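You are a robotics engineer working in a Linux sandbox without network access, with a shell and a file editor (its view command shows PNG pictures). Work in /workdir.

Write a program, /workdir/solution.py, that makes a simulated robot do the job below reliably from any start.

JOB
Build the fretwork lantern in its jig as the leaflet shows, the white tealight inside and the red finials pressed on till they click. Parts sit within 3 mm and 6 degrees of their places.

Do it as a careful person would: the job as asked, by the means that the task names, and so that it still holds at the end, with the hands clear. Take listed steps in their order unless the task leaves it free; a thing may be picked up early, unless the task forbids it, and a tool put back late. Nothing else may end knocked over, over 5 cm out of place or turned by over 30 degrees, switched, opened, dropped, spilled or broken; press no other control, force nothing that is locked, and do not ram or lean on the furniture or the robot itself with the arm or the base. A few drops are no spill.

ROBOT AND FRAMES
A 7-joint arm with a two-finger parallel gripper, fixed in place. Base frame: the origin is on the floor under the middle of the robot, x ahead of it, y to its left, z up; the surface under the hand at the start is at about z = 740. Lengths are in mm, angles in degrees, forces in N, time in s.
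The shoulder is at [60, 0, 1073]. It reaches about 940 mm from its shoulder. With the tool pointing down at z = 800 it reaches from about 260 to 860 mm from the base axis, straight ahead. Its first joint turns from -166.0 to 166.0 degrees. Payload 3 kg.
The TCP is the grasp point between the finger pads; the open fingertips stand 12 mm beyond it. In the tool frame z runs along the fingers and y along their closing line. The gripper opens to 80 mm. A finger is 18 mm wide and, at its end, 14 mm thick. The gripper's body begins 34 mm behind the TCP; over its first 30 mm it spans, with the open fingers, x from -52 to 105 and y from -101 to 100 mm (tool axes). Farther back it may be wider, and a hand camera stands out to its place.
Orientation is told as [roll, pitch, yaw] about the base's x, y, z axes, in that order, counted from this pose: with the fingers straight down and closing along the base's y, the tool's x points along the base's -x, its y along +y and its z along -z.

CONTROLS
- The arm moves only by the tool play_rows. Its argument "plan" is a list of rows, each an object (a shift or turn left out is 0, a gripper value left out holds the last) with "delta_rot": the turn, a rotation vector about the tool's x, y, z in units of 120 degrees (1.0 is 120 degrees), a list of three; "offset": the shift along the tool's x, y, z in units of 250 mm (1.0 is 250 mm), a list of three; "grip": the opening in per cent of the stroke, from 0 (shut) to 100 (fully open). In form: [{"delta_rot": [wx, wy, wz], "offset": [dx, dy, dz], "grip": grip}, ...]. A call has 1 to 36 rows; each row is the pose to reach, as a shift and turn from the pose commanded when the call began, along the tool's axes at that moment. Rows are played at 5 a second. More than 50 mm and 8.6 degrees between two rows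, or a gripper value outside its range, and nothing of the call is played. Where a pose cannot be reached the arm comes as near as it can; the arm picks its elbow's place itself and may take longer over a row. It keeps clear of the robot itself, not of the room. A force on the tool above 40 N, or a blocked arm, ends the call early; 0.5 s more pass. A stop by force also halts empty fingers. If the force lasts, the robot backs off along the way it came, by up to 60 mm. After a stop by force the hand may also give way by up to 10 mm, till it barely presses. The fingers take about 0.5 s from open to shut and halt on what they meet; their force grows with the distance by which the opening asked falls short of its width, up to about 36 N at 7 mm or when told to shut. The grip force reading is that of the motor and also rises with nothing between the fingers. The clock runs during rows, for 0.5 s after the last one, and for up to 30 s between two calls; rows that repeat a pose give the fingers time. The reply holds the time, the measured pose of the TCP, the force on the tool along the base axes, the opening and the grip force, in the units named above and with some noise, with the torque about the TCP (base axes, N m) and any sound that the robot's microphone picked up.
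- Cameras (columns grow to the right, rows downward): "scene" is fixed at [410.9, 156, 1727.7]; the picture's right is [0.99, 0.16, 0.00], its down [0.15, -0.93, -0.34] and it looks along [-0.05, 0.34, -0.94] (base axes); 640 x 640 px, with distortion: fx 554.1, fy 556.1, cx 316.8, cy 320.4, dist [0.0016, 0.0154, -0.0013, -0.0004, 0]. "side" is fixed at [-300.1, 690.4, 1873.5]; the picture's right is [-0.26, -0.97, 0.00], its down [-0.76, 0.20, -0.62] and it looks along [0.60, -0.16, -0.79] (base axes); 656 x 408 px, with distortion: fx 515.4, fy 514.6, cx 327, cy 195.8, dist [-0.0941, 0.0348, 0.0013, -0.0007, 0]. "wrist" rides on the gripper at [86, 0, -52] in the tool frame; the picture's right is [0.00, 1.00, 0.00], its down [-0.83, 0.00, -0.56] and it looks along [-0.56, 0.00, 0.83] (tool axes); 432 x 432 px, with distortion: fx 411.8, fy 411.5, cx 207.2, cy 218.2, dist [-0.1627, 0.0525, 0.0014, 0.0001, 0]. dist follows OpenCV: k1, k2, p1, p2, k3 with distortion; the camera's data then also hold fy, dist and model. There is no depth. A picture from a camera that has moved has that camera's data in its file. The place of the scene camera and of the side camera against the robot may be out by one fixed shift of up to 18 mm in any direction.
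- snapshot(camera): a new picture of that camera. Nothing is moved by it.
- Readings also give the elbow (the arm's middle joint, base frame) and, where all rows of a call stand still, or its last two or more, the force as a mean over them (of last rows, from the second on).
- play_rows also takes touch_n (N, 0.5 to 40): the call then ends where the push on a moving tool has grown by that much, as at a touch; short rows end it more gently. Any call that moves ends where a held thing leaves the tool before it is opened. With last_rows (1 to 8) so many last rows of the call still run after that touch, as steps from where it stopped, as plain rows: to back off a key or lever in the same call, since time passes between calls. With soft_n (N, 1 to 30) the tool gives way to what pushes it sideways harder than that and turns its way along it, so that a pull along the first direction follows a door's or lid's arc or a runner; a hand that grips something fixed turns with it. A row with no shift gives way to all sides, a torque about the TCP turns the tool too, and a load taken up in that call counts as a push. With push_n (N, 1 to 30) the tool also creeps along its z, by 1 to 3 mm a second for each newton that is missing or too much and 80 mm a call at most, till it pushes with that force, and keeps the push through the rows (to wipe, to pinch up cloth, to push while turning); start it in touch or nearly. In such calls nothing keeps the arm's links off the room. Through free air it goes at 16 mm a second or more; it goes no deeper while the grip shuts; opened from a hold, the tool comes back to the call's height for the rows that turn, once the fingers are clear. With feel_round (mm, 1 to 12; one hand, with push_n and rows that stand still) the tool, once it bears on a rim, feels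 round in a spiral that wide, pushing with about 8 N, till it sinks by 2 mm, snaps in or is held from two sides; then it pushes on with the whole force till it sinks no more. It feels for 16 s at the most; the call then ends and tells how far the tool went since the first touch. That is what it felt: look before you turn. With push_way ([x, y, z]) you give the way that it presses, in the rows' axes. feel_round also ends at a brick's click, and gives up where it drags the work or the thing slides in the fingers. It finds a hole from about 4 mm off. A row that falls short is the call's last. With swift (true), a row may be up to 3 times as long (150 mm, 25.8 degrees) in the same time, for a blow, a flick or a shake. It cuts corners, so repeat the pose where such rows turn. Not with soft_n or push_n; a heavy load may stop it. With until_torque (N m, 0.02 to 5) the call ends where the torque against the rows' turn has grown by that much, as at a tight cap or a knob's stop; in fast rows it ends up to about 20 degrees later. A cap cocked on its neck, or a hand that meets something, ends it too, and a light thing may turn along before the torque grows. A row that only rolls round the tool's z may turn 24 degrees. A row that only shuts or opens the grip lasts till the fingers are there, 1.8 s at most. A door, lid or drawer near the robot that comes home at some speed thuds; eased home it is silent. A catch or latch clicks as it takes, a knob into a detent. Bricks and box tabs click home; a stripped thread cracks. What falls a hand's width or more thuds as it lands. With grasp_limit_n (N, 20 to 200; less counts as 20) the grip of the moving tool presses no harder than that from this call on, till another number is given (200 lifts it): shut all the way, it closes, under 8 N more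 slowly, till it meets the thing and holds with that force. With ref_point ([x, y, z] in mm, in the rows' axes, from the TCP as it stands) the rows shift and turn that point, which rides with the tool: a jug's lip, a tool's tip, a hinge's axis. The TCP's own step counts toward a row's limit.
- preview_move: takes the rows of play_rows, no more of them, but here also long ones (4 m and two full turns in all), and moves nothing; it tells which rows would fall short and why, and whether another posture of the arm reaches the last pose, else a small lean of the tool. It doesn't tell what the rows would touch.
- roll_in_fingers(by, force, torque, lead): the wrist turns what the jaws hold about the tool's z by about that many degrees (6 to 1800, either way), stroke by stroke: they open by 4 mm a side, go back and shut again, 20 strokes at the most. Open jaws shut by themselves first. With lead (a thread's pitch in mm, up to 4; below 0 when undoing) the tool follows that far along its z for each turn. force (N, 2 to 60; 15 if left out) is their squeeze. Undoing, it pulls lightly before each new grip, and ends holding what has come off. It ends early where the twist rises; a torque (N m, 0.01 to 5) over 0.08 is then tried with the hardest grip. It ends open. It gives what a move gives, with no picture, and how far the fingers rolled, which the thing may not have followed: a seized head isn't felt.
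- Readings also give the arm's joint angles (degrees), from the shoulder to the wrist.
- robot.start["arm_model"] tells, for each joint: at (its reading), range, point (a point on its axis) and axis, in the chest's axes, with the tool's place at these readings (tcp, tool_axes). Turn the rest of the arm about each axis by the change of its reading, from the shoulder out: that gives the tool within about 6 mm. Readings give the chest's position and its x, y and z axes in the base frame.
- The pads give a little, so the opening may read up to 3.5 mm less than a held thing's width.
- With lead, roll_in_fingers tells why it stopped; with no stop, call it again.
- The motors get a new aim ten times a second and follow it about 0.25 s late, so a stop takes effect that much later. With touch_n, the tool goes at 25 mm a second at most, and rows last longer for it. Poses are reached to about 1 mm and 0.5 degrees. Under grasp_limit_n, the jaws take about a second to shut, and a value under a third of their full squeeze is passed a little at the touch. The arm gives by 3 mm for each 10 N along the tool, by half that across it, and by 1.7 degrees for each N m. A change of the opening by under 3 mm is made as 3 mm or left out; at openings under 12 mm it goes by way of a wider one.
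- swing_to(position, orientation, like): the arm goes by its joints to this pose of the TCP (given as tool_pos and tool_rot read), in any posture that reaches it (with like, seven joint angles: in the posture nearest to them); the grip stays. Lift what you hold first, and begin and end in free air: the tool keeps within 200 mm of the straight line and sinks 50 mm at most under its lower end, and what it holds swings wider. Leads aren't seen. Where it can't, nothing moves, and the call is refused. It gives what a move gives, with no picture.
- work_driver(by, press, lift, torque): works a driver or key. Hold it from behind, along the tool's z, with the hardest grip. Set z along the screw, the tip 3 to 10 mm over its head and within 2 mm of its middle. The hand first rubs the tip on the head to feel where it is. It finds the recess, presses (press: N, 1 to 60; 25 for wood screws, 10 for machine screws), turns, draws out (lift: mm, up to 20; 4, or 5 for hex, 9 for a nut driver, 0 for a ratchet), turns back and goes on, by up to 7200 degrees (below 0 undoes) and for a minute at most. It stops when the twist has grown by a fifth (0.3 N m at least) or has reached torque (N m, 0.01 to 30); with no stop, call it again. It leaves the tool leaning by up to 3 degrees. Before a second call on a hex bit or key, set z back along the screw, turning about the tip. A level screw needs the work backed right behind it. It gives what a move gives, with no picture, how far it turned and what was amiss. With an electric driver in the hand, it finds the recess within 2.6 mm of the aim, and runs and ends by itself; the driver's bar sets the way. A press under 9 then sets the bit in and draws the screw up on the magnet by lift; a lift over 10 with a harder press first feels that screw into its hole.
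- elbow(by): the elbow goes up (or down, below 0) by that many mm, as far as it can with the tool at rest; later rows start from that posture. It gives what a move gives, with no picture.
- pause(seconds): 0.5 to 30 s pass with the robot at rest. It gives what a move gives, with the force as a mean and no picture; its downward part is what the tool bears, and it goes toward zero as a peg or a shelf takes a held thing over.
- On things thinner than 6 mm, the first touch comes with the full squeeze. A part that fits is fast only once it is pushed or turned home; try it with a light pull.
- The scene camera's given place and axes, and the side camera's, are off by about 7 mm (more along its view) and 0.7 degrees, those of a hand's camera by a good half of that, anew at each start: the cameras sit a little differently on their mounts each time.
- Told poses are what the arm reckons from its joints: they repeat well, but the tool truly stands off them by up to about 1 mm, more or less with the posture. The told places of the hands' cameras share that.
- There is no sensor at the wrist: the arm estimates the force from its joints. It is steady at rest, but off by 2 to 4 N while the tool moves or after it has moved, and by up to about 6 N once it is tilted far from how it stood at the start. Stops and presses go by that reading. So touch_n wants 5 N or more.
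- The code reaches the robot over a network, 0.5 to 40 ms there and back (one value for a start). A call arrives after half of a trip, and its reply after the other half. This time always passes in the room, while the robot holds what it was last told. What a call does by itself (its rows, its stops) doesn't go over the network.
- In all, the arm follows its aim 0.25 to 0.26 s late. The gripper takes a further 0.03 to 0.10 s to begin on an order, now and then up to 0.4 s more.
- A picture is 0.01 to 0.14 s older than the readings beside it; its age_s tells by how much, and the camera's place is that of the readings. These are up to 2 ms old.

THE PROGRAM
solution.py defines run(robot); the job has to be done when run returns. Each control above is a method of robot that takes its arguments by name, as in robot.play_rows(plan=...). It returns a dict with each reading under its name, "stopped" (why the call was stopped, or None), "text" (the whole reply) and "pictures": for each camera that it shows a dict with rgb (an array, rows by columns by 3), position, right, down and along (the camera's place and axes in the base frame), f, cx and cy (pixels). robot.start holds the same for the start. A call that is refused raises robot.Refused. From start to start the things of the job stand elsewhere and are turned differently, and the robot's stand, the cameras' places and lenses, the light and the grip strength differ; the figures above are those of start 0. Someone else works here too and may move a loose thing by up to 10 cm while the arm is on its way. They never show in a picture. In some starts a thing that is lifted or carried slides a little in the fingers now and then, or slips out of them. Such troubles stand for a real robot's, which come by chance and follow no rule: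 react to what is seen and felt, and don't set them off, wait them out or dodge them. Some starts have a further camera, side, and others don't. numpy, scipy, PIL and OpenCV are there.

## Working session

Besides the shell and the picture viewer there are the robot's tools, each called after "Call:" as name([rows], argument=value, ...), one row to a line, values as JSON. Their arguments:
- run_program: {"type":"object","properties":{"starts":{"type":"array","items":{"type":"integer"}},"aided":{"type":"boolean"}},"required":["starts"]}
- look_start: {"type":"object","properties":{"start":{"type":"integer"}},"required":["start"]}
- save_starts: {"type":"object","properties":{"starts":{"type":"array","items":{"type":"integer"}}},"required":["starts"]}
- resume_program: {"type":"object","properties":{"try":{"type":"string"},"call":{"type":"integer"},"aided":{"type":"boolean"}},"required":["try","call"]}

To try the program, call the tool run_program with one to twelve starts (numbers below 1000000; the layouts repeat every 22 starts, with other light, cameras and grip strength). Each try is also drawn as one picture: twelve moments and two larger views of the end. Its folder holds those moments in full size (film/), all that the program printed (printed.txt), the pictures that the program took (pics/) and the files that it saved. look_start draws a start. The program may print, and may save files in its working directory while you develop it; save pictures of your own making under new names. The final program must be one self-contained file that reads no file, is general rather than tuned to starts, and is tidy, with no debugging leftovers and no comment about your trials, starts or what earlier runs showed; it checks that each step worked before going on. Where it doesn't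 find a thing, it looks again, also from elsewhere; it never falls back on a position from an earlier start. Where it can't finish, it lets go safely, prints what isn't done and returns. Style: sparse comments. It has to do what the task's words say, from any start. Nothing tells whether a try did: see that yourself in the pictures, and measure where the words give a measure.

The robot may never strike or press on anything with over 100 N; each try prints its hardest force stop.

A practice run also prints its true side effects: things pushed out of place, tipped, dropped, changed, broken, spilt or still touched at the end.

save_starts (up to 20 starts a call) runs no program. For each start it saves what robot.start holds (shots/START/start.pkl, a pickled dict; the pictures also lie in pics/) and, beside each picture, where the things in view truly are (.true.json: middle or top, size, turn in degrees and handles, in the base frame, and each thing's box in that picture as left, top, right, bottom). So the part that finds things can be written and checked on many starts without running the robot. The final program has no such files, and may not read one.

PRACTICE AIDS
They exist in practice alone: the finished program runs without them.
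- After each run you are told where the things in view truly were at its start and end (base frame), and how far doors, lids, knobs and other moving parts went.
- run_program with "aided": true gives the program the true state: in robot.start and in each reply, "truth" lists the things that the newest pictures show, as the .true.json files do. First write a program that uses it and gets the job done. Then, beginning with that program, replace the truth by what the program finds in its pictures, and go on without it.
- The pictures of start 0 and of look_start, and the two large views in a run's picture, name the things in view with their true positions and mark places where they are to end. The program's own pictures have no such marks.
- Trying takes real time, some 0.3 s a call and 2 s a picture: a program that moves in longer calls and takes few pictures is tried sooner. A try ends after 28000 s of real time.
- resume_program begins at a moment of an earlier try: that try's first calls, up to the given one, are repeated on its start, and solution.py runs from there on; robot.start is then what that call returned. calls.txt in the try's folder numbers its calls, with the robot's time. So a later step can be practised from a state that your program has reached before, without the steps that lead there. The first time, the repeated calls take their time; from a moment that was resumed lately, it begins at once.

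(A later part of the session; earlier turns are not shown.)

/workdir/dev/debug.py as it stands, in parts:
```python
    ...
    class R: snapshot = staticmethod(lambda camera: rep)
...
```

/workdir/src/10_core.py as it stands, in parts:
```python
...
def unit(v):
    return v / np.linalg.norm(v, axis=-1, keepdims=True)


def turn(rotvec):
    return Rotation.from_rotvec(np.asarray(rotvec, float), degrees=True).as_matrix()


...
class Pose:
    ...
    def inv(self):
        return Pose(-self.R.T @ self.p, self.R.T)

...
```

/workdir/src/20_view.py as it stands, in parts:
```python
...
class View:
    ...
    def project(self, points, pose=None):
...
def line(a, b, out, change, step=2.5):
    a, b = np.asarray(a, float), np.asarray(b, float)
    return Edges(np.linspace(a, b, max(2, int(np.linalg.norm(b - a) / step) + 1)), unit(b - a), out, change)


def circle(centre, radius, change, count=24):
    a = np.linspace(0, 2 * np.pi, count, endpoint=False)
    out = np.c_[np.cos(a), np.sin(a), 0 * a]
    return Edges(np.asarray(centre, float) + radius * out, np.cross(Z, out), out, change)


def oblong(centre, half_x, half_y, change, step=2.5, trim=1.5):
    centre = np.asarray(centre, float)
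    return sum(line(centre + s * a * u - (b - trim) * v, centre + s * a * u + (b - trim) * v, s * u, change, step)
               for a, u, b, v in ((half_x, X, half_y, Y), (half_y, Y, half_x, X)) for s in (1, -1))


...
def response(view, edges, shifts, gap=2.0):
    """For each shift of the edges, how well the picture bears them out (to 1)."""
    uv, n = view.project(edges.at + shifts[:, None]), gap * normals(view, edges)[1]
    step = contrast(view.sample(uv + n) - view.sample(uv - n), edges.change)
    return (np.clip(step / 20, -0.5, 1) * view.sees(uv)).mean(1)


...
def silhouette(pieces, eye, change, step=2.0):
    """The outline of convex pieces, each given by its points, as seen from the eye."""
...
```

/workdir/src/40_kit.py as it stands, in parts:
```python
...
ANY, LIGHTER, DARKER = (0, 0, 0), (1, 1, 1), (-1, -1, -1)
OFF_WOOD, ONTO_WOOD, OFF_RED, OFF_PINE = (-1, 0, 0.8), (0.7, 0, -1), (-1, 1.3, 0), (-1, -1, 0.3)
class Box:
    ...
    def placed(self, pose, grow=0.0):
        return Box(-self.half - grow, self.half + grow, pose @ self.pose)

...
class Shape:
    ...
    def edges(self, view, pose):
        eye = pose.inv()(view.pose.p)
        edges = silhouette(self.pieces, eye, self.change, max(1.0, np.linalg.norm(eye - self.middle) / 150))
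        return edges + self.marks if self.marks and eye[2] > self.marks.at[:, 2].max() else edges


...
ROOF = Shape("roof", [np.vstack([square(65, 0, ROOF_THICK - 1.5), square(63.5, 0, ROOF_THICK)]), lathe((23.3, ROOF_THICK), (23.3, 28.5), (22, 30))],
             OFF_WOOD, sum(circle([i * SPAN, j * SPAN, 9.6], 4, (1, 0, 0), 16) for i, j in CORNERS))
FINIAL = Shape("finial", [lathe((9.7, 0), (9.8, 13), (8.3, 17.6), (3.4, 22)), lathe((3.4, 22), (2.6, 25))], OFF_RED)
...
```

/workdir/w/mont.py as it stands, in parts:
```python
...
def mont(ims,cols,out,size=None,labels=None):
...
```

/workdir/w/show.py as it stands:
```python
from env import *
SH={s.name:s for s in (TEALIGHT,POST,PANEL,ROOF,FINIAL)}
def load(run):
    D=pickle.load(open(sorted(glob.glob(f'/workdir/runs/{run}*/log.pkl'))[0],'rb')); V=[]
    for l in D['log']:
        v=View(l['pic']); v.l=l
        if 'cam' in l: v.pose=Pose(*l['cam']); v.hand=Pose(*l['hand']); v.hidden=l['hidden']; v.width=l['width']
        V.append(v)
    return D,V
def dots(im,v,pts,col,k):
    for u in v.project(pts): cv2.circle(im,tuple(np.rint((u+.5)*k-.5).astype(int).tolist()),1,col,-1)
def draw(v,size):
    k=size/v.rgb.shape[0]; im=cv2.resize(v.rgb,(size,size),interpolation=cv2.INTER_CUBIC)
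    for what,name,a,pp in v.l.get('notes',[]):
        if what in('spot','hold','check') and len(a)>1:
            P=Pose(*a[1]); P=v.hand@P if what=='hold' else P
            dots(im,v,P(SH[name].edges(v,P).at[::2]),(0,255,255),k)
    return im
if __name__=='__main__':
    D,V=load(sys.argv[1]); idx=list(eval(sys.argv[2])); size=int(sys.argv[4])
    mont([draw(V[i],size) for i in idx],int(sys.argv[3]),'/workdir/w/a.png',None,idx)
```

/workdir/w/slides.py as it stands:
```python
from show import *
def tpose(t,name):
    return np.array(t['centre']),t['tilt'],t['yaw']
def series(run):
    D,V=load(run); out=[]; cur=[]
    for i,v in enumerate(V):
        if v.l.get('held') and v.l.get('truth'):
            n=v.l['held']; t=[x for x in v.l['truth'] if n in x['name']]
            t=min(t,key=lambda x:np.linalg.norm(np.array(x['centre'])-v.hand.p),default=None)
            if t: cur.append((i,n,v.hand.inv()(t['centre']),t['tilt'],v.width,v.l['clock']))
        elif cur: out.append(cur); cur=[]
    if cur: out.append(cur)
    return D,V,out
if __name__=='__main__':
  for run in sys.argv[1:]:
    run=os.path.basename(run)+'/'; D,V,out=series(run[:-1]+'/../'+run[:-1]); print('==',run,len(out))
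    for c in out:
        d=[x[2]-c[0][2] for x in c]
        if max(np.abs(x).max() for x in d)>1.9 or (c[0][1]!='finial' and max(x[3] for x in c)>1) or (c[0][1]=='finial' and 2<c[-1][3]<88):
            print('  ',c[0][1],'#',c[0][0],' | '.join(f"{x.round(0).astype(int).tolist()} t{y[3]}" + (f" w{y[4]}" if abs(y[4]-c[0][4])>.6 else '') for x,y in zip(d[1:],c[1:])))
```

View /workdir/w/a.png

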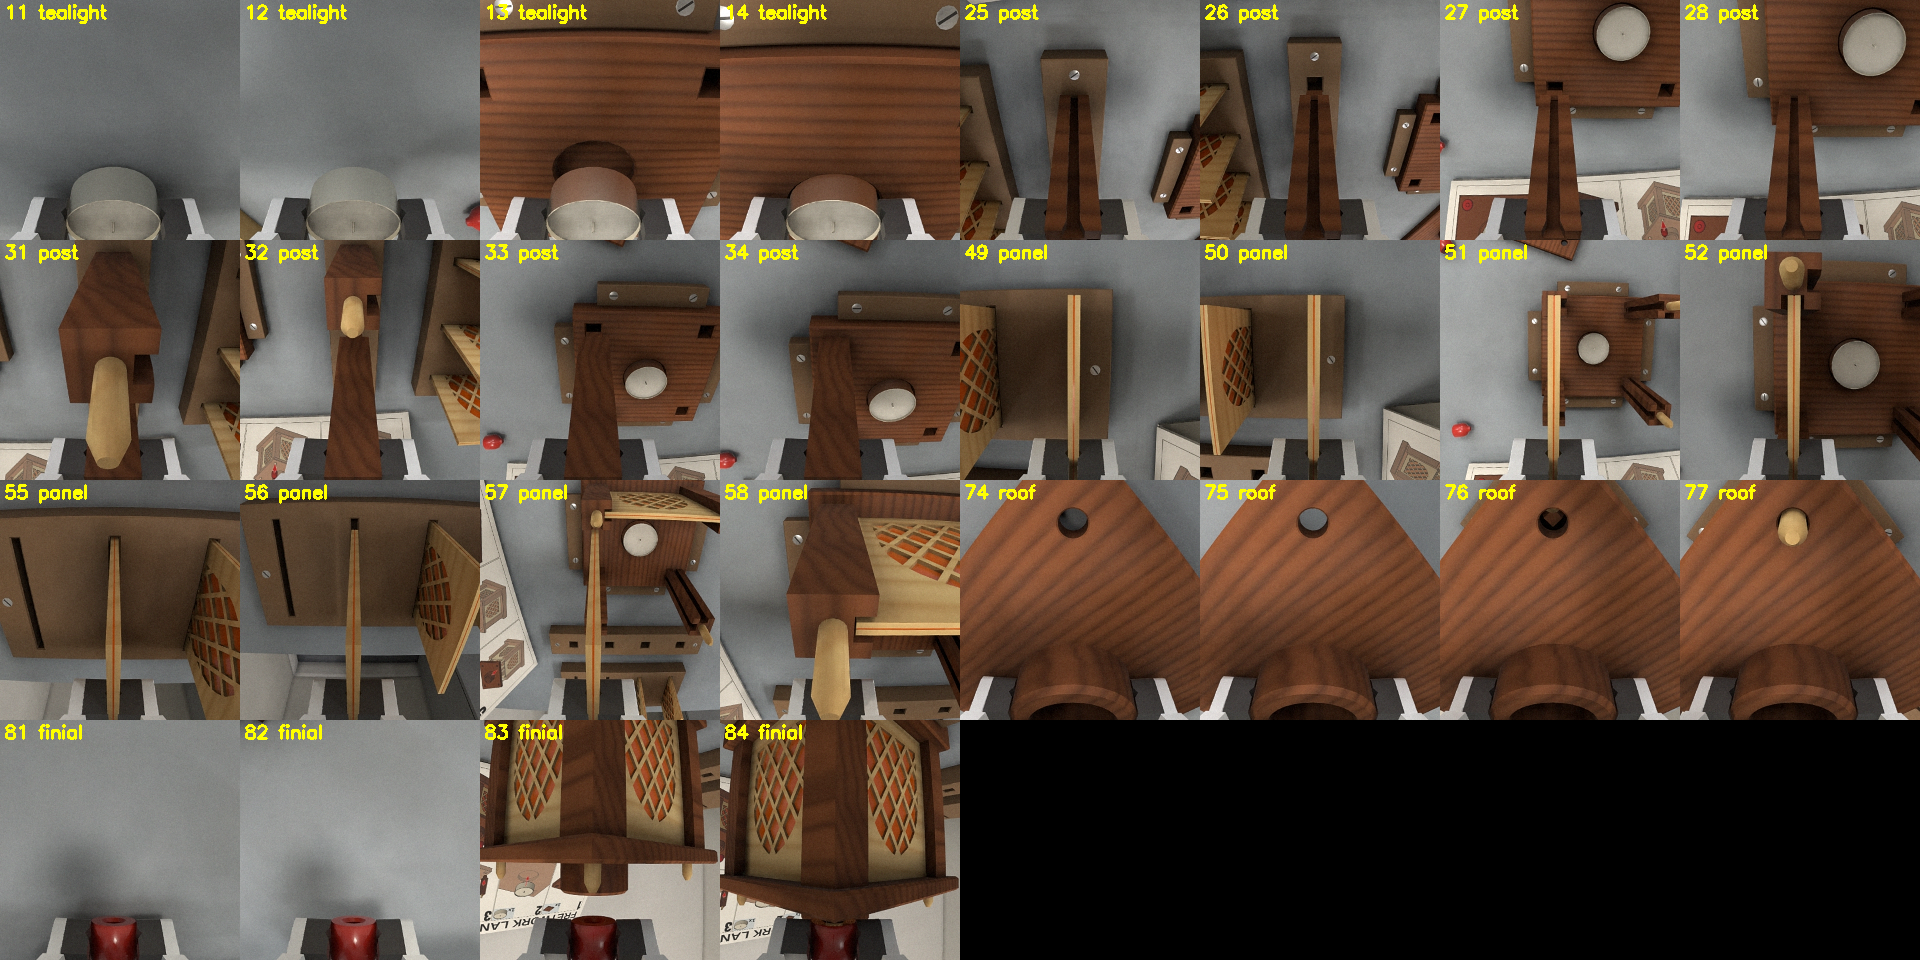

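```bash
cd /workdir && cat > w/t2.py <<'E'
from slides import *
ims=[];lab=[]
for run,idx in (('014_start6',[15,17,25,26,64,65]),('014_start8',[52,53]),('014_start9',[12,14,24,26,36,38,48,50]),('014_start7',[31,33,67,69])):
    D,V=load(run)
    for i in idx:
        v=V[i]; k=1; im=v.rgb.copy(); P=v.hand@Pose(*v.l['hold']); sh=SH[v.l['held']]
        for u in v.project(P(sh.edges(v,P).at[::3])): cv2.circle(im,tuple(np.rint(u).astype(int).tolist()),1,(0,255,255),-1)
        ims.append(im); lab.append(f"{run[-1]} #{i}")
mont(ims,5,'w/a.png',None,lab)
E
python3 w/t2.py
```

```text
(no output)
```

View /workdir/w/a.png

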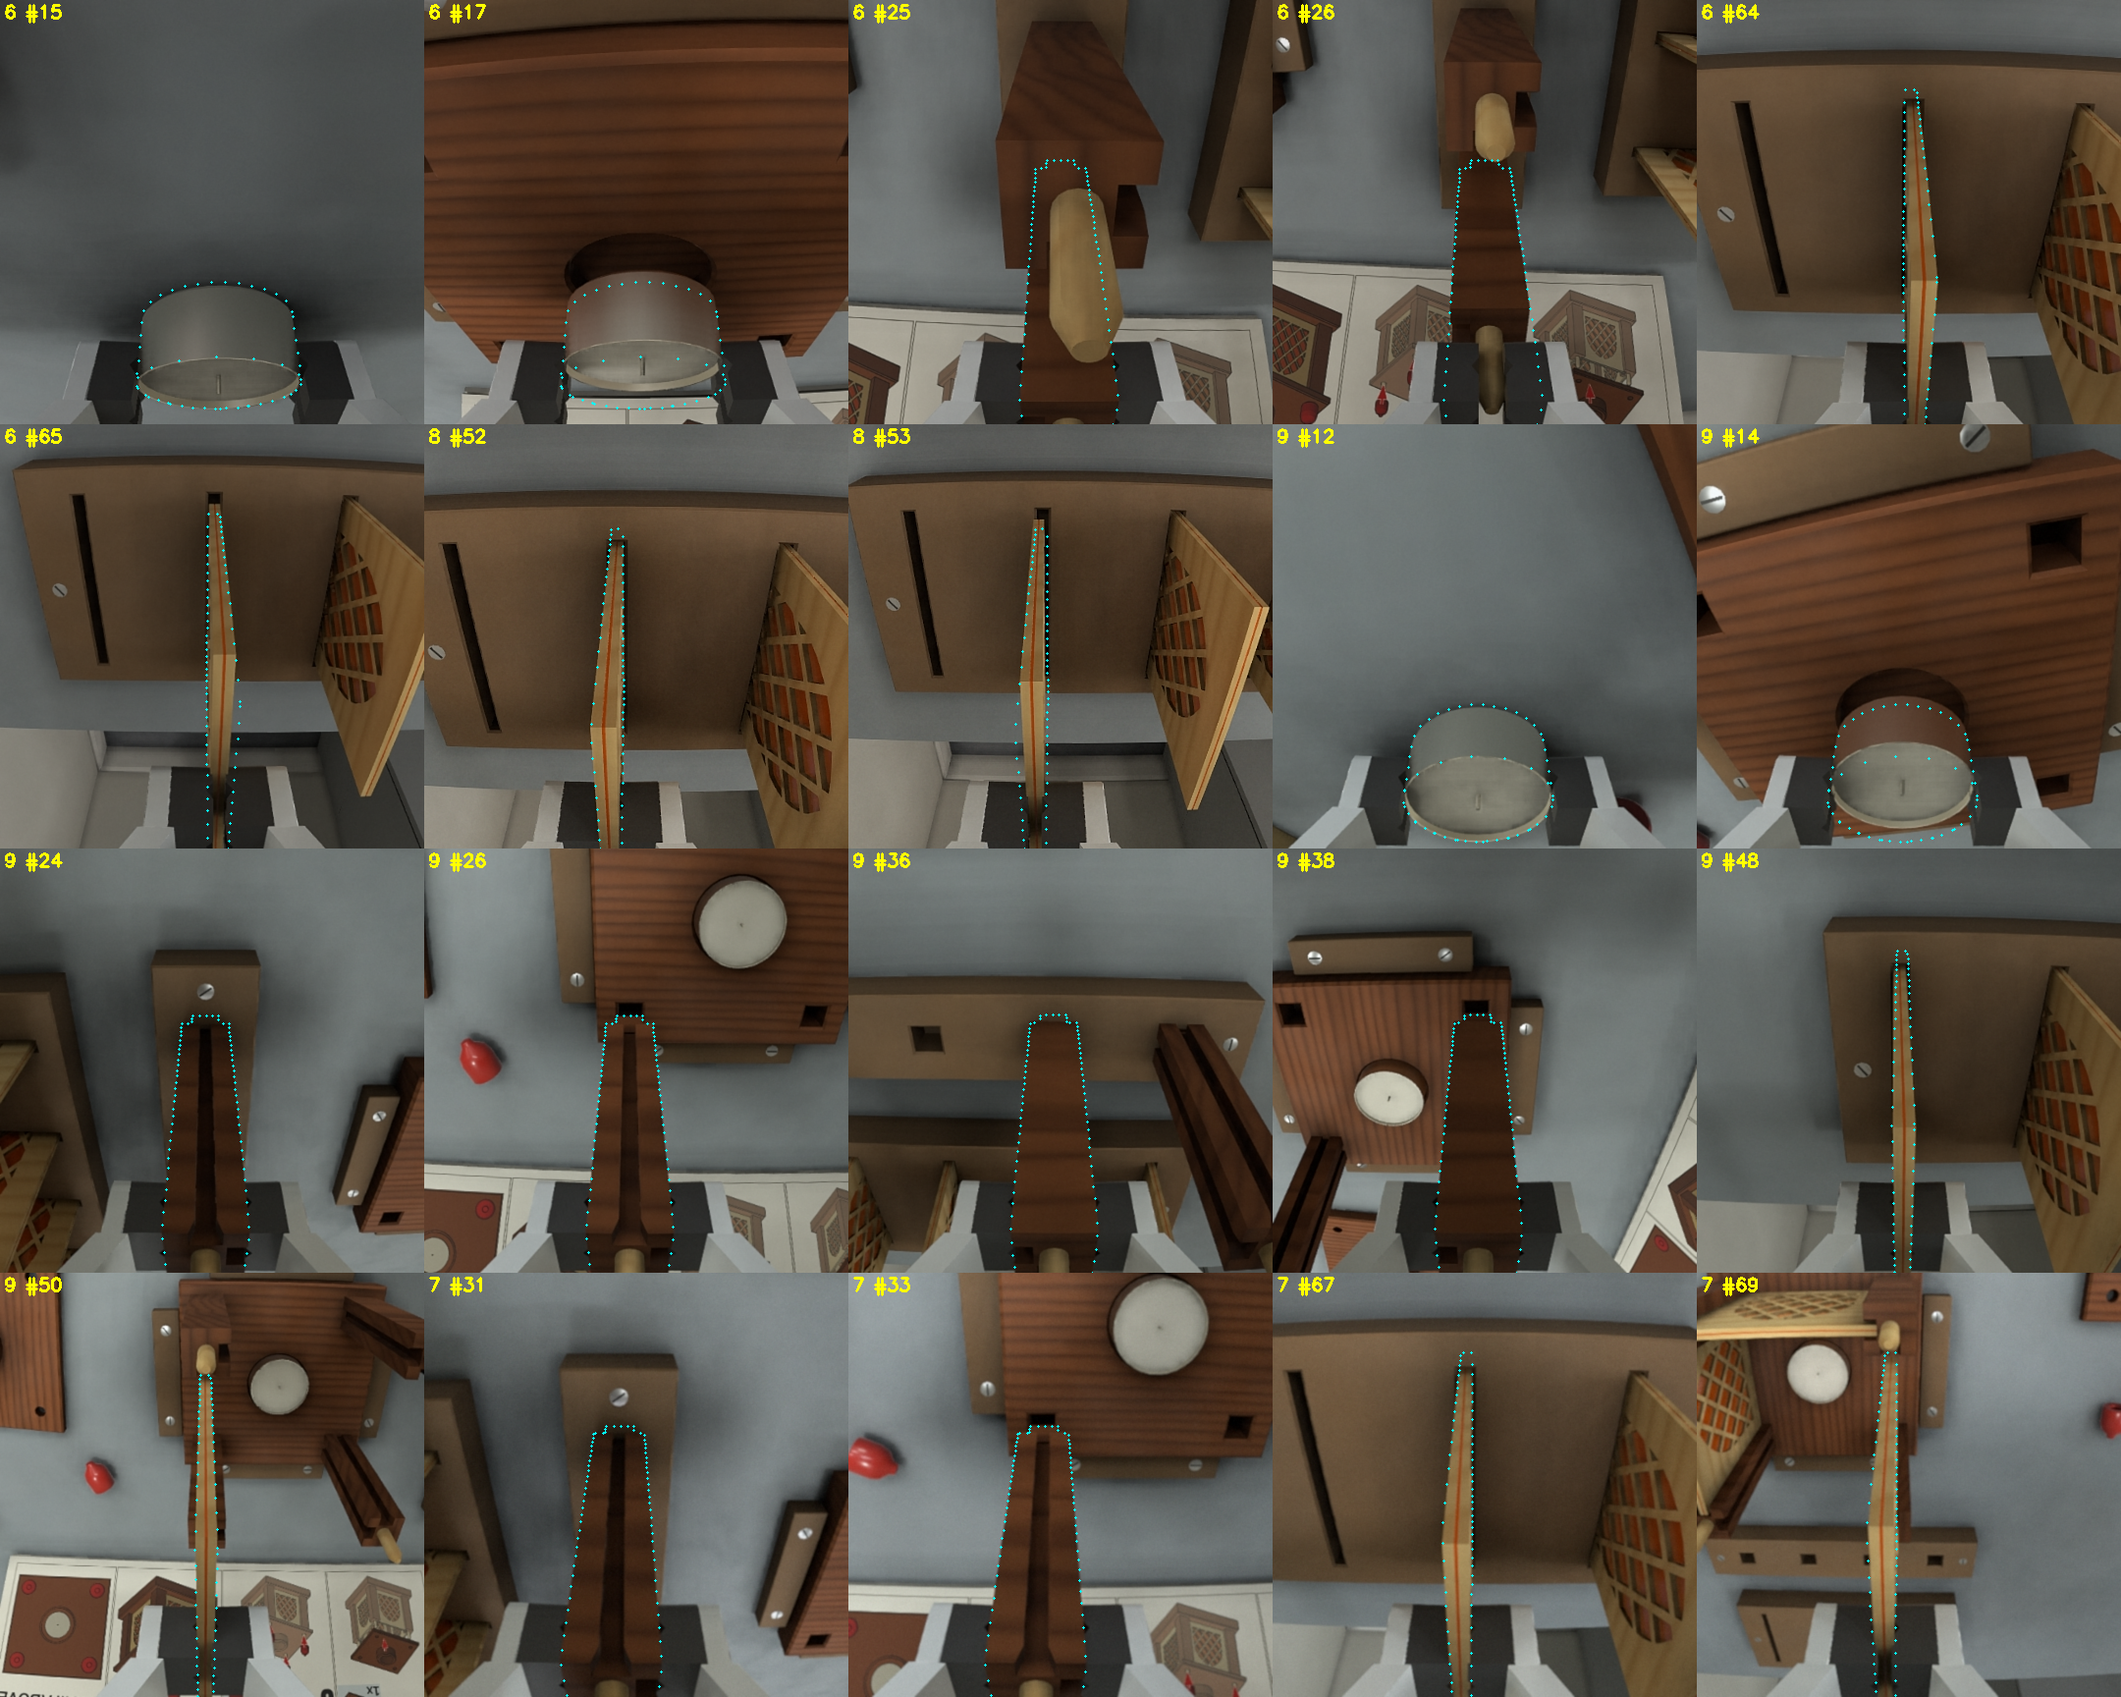

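```bash
cd /workdir && cat > w/hold.py <<'E'
from slides import *
from scipy.spatial import ConvexHull
CRE={
 'tealight': circle([0,0,17],19.1,ANY,48),
 'post': oblong([0,0,100],10,10,ANY,1.0)+circle([0,0,100],3.6,OFF_PINE,32),
 'panel': sum(line([x,-1.5,99.5],[x,1.5,99.5],X,ANY,0.5) for x in (-42.5,42.5)),
 'roof': circle([0,0,30],16.7,LIGHTER,48)+circle([0,0,30],22,ANY,48)+ROOF.marks,
 'finial': circle([0,0,0],9.6,ANY,48)+circle([0,0,0],4,(1,0,0),24),
}
def unblocked(pieces,points,eye):
    free=np.ones(len(points),bool); way=unit(eye-points)
    for piece in pieces:
        planes=ConvexHull(piece).equations
        steps=points[:,None]+way[:,None]*np.arange(2,60,2)[:,None]
        free&=~((steps@planes[:,:3].T+planes[:,3]).max(-1)<-0.15).any(1)
    return free
def scan(view,shape,hold,tilts,xs):
    slides=np.arange(-3,24.1,0.5); out=[]
    sh=(slides[:,None,None]*Z+np.array(xs)[:,None]*X).reshape(-1,3)
    for tilt in tilts:
        h=Pose(R=turn(tilt*Y))@hold; pose=view.hand@h; eye=pose.inv()(view.pose.p)
        c=CRE[shape.name]; e=(silhouette(shape.pieces,eye,shape.change,0.7)+c[unblocked(shape.pieces,c.at,eye)]).placed(pose)
        if shape is not FINIAL: e=e[np.abs(e.along@view.hand.R[:,1])>0.6]
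        out.append(response(view,e,sh@view.hand.R.T).reshape(len(slides),len(xs))*len(e))
    return slides,np.array(out)
if __name__=='__main__':
  name=sys.argv[1]
  for run in sys.argv[2:]:
    D,V,S=series(os.path.basename(run))
    for c in S:
        if c[0][1]!=name: continue
        s=''
        for x in c[1:]:
            v=V[x[0]]; v.hidden=v.hidden*0; hold=Pose(*v.l['hold'])
            sl,sc=scan(v,SH[name],hold,[0],[-1,-.5,0,.5,1]); sc=sc[0].max(1); b=sc.argmax()
            far=np.abs(sl-sl[b])>2.5
            s+=f" | t{(x[2]-c[0][2])[2]:4.0f} e{sl[b]:5.1f} {sc[b]:4.1f}/{sc[far].max():4.1f}"
        print(run[-2:],f"#{c[0][0]:3d} p{np.degrees(np.arccos(-V[c[0][0]].hand.R[2,2])):3.0f}",s)
E
for n in tealight post panel roof; do echo $n; python3 w/hold.py $n runs/014_*; done
```

```text
tealight
t0 # 11 p  0  | t   1 e -0.5 47.2/32.5 | t   0 e 14.0 81.5/73.5 | t   1 e 10.5 45.8/38.5
t2 # 12 p  0  | t   1 e  2.5 80.8/45.8 | t  -0 e  1.0 88.8/73.3 | t  -0 e  2.5 83.5/54.0
t3 # 12 p 15  | t   1 e  0.5 82.2/69.8 | t   1 e  0.5 130.2/79.8 | t   0 e  0.0 102.2/72.3
t5 # 12 p  0  | t   1 e  2.0 82.5/53.5 | t   0 e  0.0 103.1/82.7 | t   0 e  2.0 83.7/66.8
t6 # 15 p 15  | t   0 e  0.5 111.9/84.2 | t   5 e  5.5 131.8/119.2 | t   5 e -2.5 118.2/100.7
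t7 # 12 p  0  | t   1 e  2.0 80.8/48.4 | t   0 e  1.0 104.1/67.9 | t   1 e  3.0 85.0/64.0
t8 # 12 p 38  | t   1 e  0.5 54.2/50.4 | t   0 e -2.0 65.0/55.0 | t   0 e -2.0 65.0/56.1
t9 # 12 p  0  | t   0 e  0.0 88.9/73.9 | t   5 e  5.0 137.4/102.2 | t   4 e  5.0 95.4/70.5
post
t0 # 25 p  0  | t   0 e  2.5 34.4/32.3 | t   1 e 11.0 41.7/36.0 | t  -0 e 11.5 30.2/27.9
t0 # 31 p  0  | t   1 e 11.0 37.7/33.5 | t   1 e -0.5 29.7/28.6 | t   0 e 10.0 36.9/28.5
t0 # 37 p  0  | t   1 e 10.5 40.7/32.5 | t   1 e  0.0 34.4/30.7 | t   0 e 11.0 29.1/19.5
t0 # 43 p  0  | t   1 e  0.0 35.1/27.0 | t  -0 e 10.5 35.0/29.5 | t   0 e 19.5 18.7/18.6
t2 # 24 p  0  | t   0 e  1.0 42.4/32.8 | t   1 e  1.0 48.9/48.5 | t   0 e 13.0 35.6/34.7
t2 # 30 p  1  | t   0 e  0.5 31.2/21.2 | t   0 e  0.0 44.2/36.1 | t   0 e 12.5 46.4/41.1
t2 # 36 p  0  | t   1 e -0.5 45.4/37.7 | t   0 e  0.0 42.0/27.6 | t   1 e  7.0 37.6/37.2
t2 # 42 p  0  | t   0 e -0.5 44.9/38.1 | t   0 e 11.5 56.4/50.5 | t   0 e 12.5 57.6/43.3
t3 # 24 p  0  | t  -0 e 11.5 41.7/31.8 | t   1 e 10.5 39.3/31.5 | t   1 e 12.0 36.0/23.4
t3 # 30 p  0  | t   0 e  1.0 33.2/28.6 | t   1 e -3.0 34.0/32.0 | t  -0 e -3.0 24.2/23.8
t3 # 36 p  0  | t   0 e  0.5 30.1/28.1 | t   1 e 11.0 32.2/27.5 | t   0 e 11.0 27.5/19.3
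t3 # 42 p  0  | t   0 e  0.0 41.9/39.4 | t   0 e 10.5 49.8/41.0 | t   1 e 12.0 54.5/34.4
t5 # 26 p  0  | t   0 e  0.5 39.7/39.5 | t  -0 e  1.0 41.0/39.6 | t   0 e 13.5 30.4/28.8
t5 # 34 p  0  | t   0 e -0.5 45.8/32.6 | t   0 e 12.0 41.9/41.3 | t  -0 e 12.5 46.4/29.1
t5 # 40 p  0  | t  -1 e  0.0 50.3/35.2 | t  -0 e  0.0 40.4/35.3 | t  -1 e 13.0 36.3/33.6
t5 # 46 p  0  | t   0 e  0.0 50.2/42.3 | t   1 e  0.0 51.8/49.7 | t  -0 e 12.5 58.8/39.3
t6 # 25 p  0  | t  26 e 24.0 27.3/24.1 | t  26 e 24.0 27.4/24.0
t6 # 34 p  0  | t   1 e  0.0 40.5/28.5 | t   1 e  0.0 45.3/44.1 | t   0 e -0.5 29.0/28.1
t6 # 40 p  0  | t  -0 e -0.5 41.2/34.0 | t   0 e -0.5 37.8/35.3 | t   0 e 11.0 38.2/27.9
t6 # 46 p  0  | t  -0 e -0.5 39.3/29.2 | t   1 e -0.5 38.9/31.4 | t  -0 e 11.5 32.8/27.5
t6 # 52 p  0  | t   0 e -1.0 49.3/37.0 | t   0 e -1.0 45.3/32.9 | t  -0 e 11.0 57.7/31.9
t7 # 31 p  0  | t   1 e  0.0 41.2/31.3 | t   0 e  0.0 47.7/42.1 | t  -0 e 13.0 30.6/25.6
t7 # 37 p  0  | t   0 e -1.0 37.4/30.6 | t   1 e -0.5 40.2/36.0 | t   0 e 11.0 42.3/29.2
t7 # 43 p  0  | t   1 e -0.5 47.4/37.1 | t   1 e -1.0 38.8/29.8 | t   0 e 11.5 32.8/28.7
t7 # 49 p  0  | t   1 e  1.0 46.7/37.5 | t   1 e 12.0 50.3/48.9 | t   1 e 13.5 60.9/40.9
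t8 # 22 p  0  | t   1 e 11.5 38.5/32.9 | t   1 e 10.5 35.9/32.3 | t   0 e 11.5 36.2/22.3
t8 # 28 p  0  | t   1 e -0.5 32.6/29.6 | t   1 e  0.5 33.7/31.8 | t   0 e  0.5 27.8/21.9
t8 # 34 p  0  | t   0 e -0.5 29.2/25.8 | t   1 e 15.0 25.7/24.8 | t   0 e 11.0 21.1/18.8
t8 # 40 p  0  | t   0 e -0.5 42.5/37.6 | t   1 e -0.5 39.7/39.4 | t   0 e 11.0 58.3/28.9
t9 # 24 p  0  | t   1 e  0.5 41.5/33.8 | t   1 e  0.5 46.9/42.0 | t   1 e -0.5 30.6/28.7
t9 # 30 p  0  | t  -0 e  0.0 33.9/22.0 | t   1 e 13.5 42.7/41.8 | t   0 e 13.5 40.0/28.4
t9 # 36 p  0  | t   1 e -0.5 45.8/33.6 | t   1 e -0.5 39.6/34.2 | t   0 e 13.5 31.0/26.4
t9 # 42 p  0  | t   0 e -0.5 45.7/31.9 | t   1 e 12.0 50.5/50.1 | t  -0 e 13.0 55.8/36.2
panel
t0 # 49 p 24  | t   0 e 24.0 13.3/13.0 | t  -0 e 24.0 13.1/13.0 | t   0 e -3.0 13.0/13.0
t0 # 55 p  0  | t   0 e  2.0  9.5/ 7.0 | t  -0 e  2.0 10.9/ 6.9 | t   0 e 12.5  7.4/ 3.2
t0 # 61 p  0  | t   1 e  1.0  8.9/ 6.1 | t  -0 e  1.0  8.4/ 4.5 | t  -0 e 11.5  7.5/ 4.0
t0 # 67 p  0  | t  -0 e -1.0  9.1/ 6.9 | t   0 e  1.0  7.9/ 7.1 | t   0 e 11.5  7.5/ 4.8
t2 # 48 p  0  | t   0 e -0.5  8.3/ 5.8 | t   0 e -3.0  6.8/ 6.5 | t   0 e 11.5  7.5/ 6.4
t2 # 54 p  0  | t   0 e  1.0 11.0/ 6.1 | t   0 e  1.0 11.4/ 7.4 | t   0 e 24.0 10.6/ 6.6
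t2 # 60 p  0  | t   0 e -0.5 11.4/ 5.7 | t   1 e  1.0  9.5/ 6.2 | t  -0 e 22.5  7.2/ 6.5
t2 # 66 p  0  | t  -0 e -1.0 11.5/ 5.7 | t  -0 e -0.5  8.8/ 5.7 | t   0 e  9.5  7.3/ 6.7
t3 # 48 p  0  | t   0 e -1.5  7.4/ 6.1 | t  -0 e  0.0  6.1/ 5.8 | t   0 e 10.5  6.7/ 5.6
t3 # 54 p  0  | t   1 e -1.0  7.7/ 6.0 | t   0 e -0.5 10.2/ 6.1 | t   0 e 10.5  7.7/ 3.4
t3 # 60 p  0  | t   0 e -0.5 12.7/ 6.9 | t   0 e  1.5  7.5/ 6.9 | t   0 e  9.5  7.6/ 5.0
t3 # 66 p  0  | t   1 e -0.5 10.6/ 1.9 | t   1 e -0.5  6.5/ 1.4 | t   0 e  8.0  7.8/ 2.9
t5 # 52 p  0  | t   0 e  0.5  8.3/ 5.9 | t   0 e  1.0  6.6/ 6.0 | t   0 e 13.5  8.5/ 7.3
t5 # 58 p  0  | t  -0 e -0.5  9.0/ 6.9 | t  -0 e  1.0 11.4/ 7.0 | t  -0 e 12.0  7.9/ 5.5
t5 # 64 p  0  | t   0 e -0.5 10.8/ 6.3 | t   1 e  1.5  9.8/ 6.1 | t   0 e 11.5  6.8/ 6.2
t5 # 70 p  0  | t   1 e -1.0 11.5/ 6.5 | t   1 e  0.5  7.3/ 5.8 | t  -0 e 13.0  7.1/ 5.0
t6 # 58 p  0  | t   0 e -0.5 10.2/ 7.9 | t  -0 e -3.0  7.4/ 4.3 | t   0 e 10.5  6.4/ 4.6
t6 # 64 p  0  | t  13 e 11.0 12.7/12.1 | t  13 e 12.0  9.2/ 8.4
t7 # 55 p  0  | t  -0 e -2.5  8.3/ 3.3 | t  -0 e -3.0  6.6/ 4.0 | t  -0 e 23.0  5.3/ 5.2
t7 # 61 p  0  | t   1 e -0.5 12.4/ 7.0 | t   1 e  1.5 12.1/ 7.6 | t   3 e 17.0  7.3/ 6.2
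t7 # 67 p  0  | t   0 e -1.5 12.6/ 6.3 | t   4 e  3.0  4.9/ 4.8
t8 # 46 p  0  | t   0 e -0.5  9.2/ 6.6 | t   0 e  1.0  8.4/ 7.2 | t   0 e 10.5  6.8/ 3.3
t8 # 52 p  0  | t  11 e 11.0 11.1/ 6.9 | t  12 e -3.0  8.6/ 7.8
t9 # 48 p  0  | t   0 e  0.0  6.7/ 5.3 | t   5 e -2.5  7.0/ 5.4
roof
t0 # 74 p  0  | t   0 e  0.0 82.7/59.2 | t   0 e  0.0 76.1/50.9 | t  -0 e  0.0 53.0/49.3
t2 # 73 p  0  | t  -0 e  0.0 129.5/100.5 | t  -0 e  0.5 100.4/66.6 | t   0 e  0.5 93.8/67.9
t3 # 73 p  0  | t   0 e -0.5 100.9/77.0 | t  -0 e  0.0 76.7/55.0 | t  -0 e  0.0 65.2/55.6
t5 # 77 p  0  | t   0 e -1.0 96.4/83.0 | t  -1 e -0.5 79.9/47.6 | t  -0 e -0.5 78.5/52.1
```

```bash
cd /workdir && cat > w/t2.py <<'E'
from slides import *
ims=[];lab=[]
for run,idx in (('014_start0',[12,13,26,27,50,51,56,57]),('014_start8',[13,14,23,24,47,48,53,54]),('014_start6',[16,17,35,36,59,60,65,66]),('014_start2',[13,14,25,26,49,50,55,56])):
    D,V=load(run)
    for i in idx:
        v=V[i]; im=v.rgb[232:432,110:310]; im=(255*(im/255.)**.7).astype(np.uint8)
        ims.append(im); lab.append(f"{run[-1]} #{i}")
mont(ims,8,'w/a.png',240,lab)
E
python3 w/t2.py
```

```text
(no output)
```

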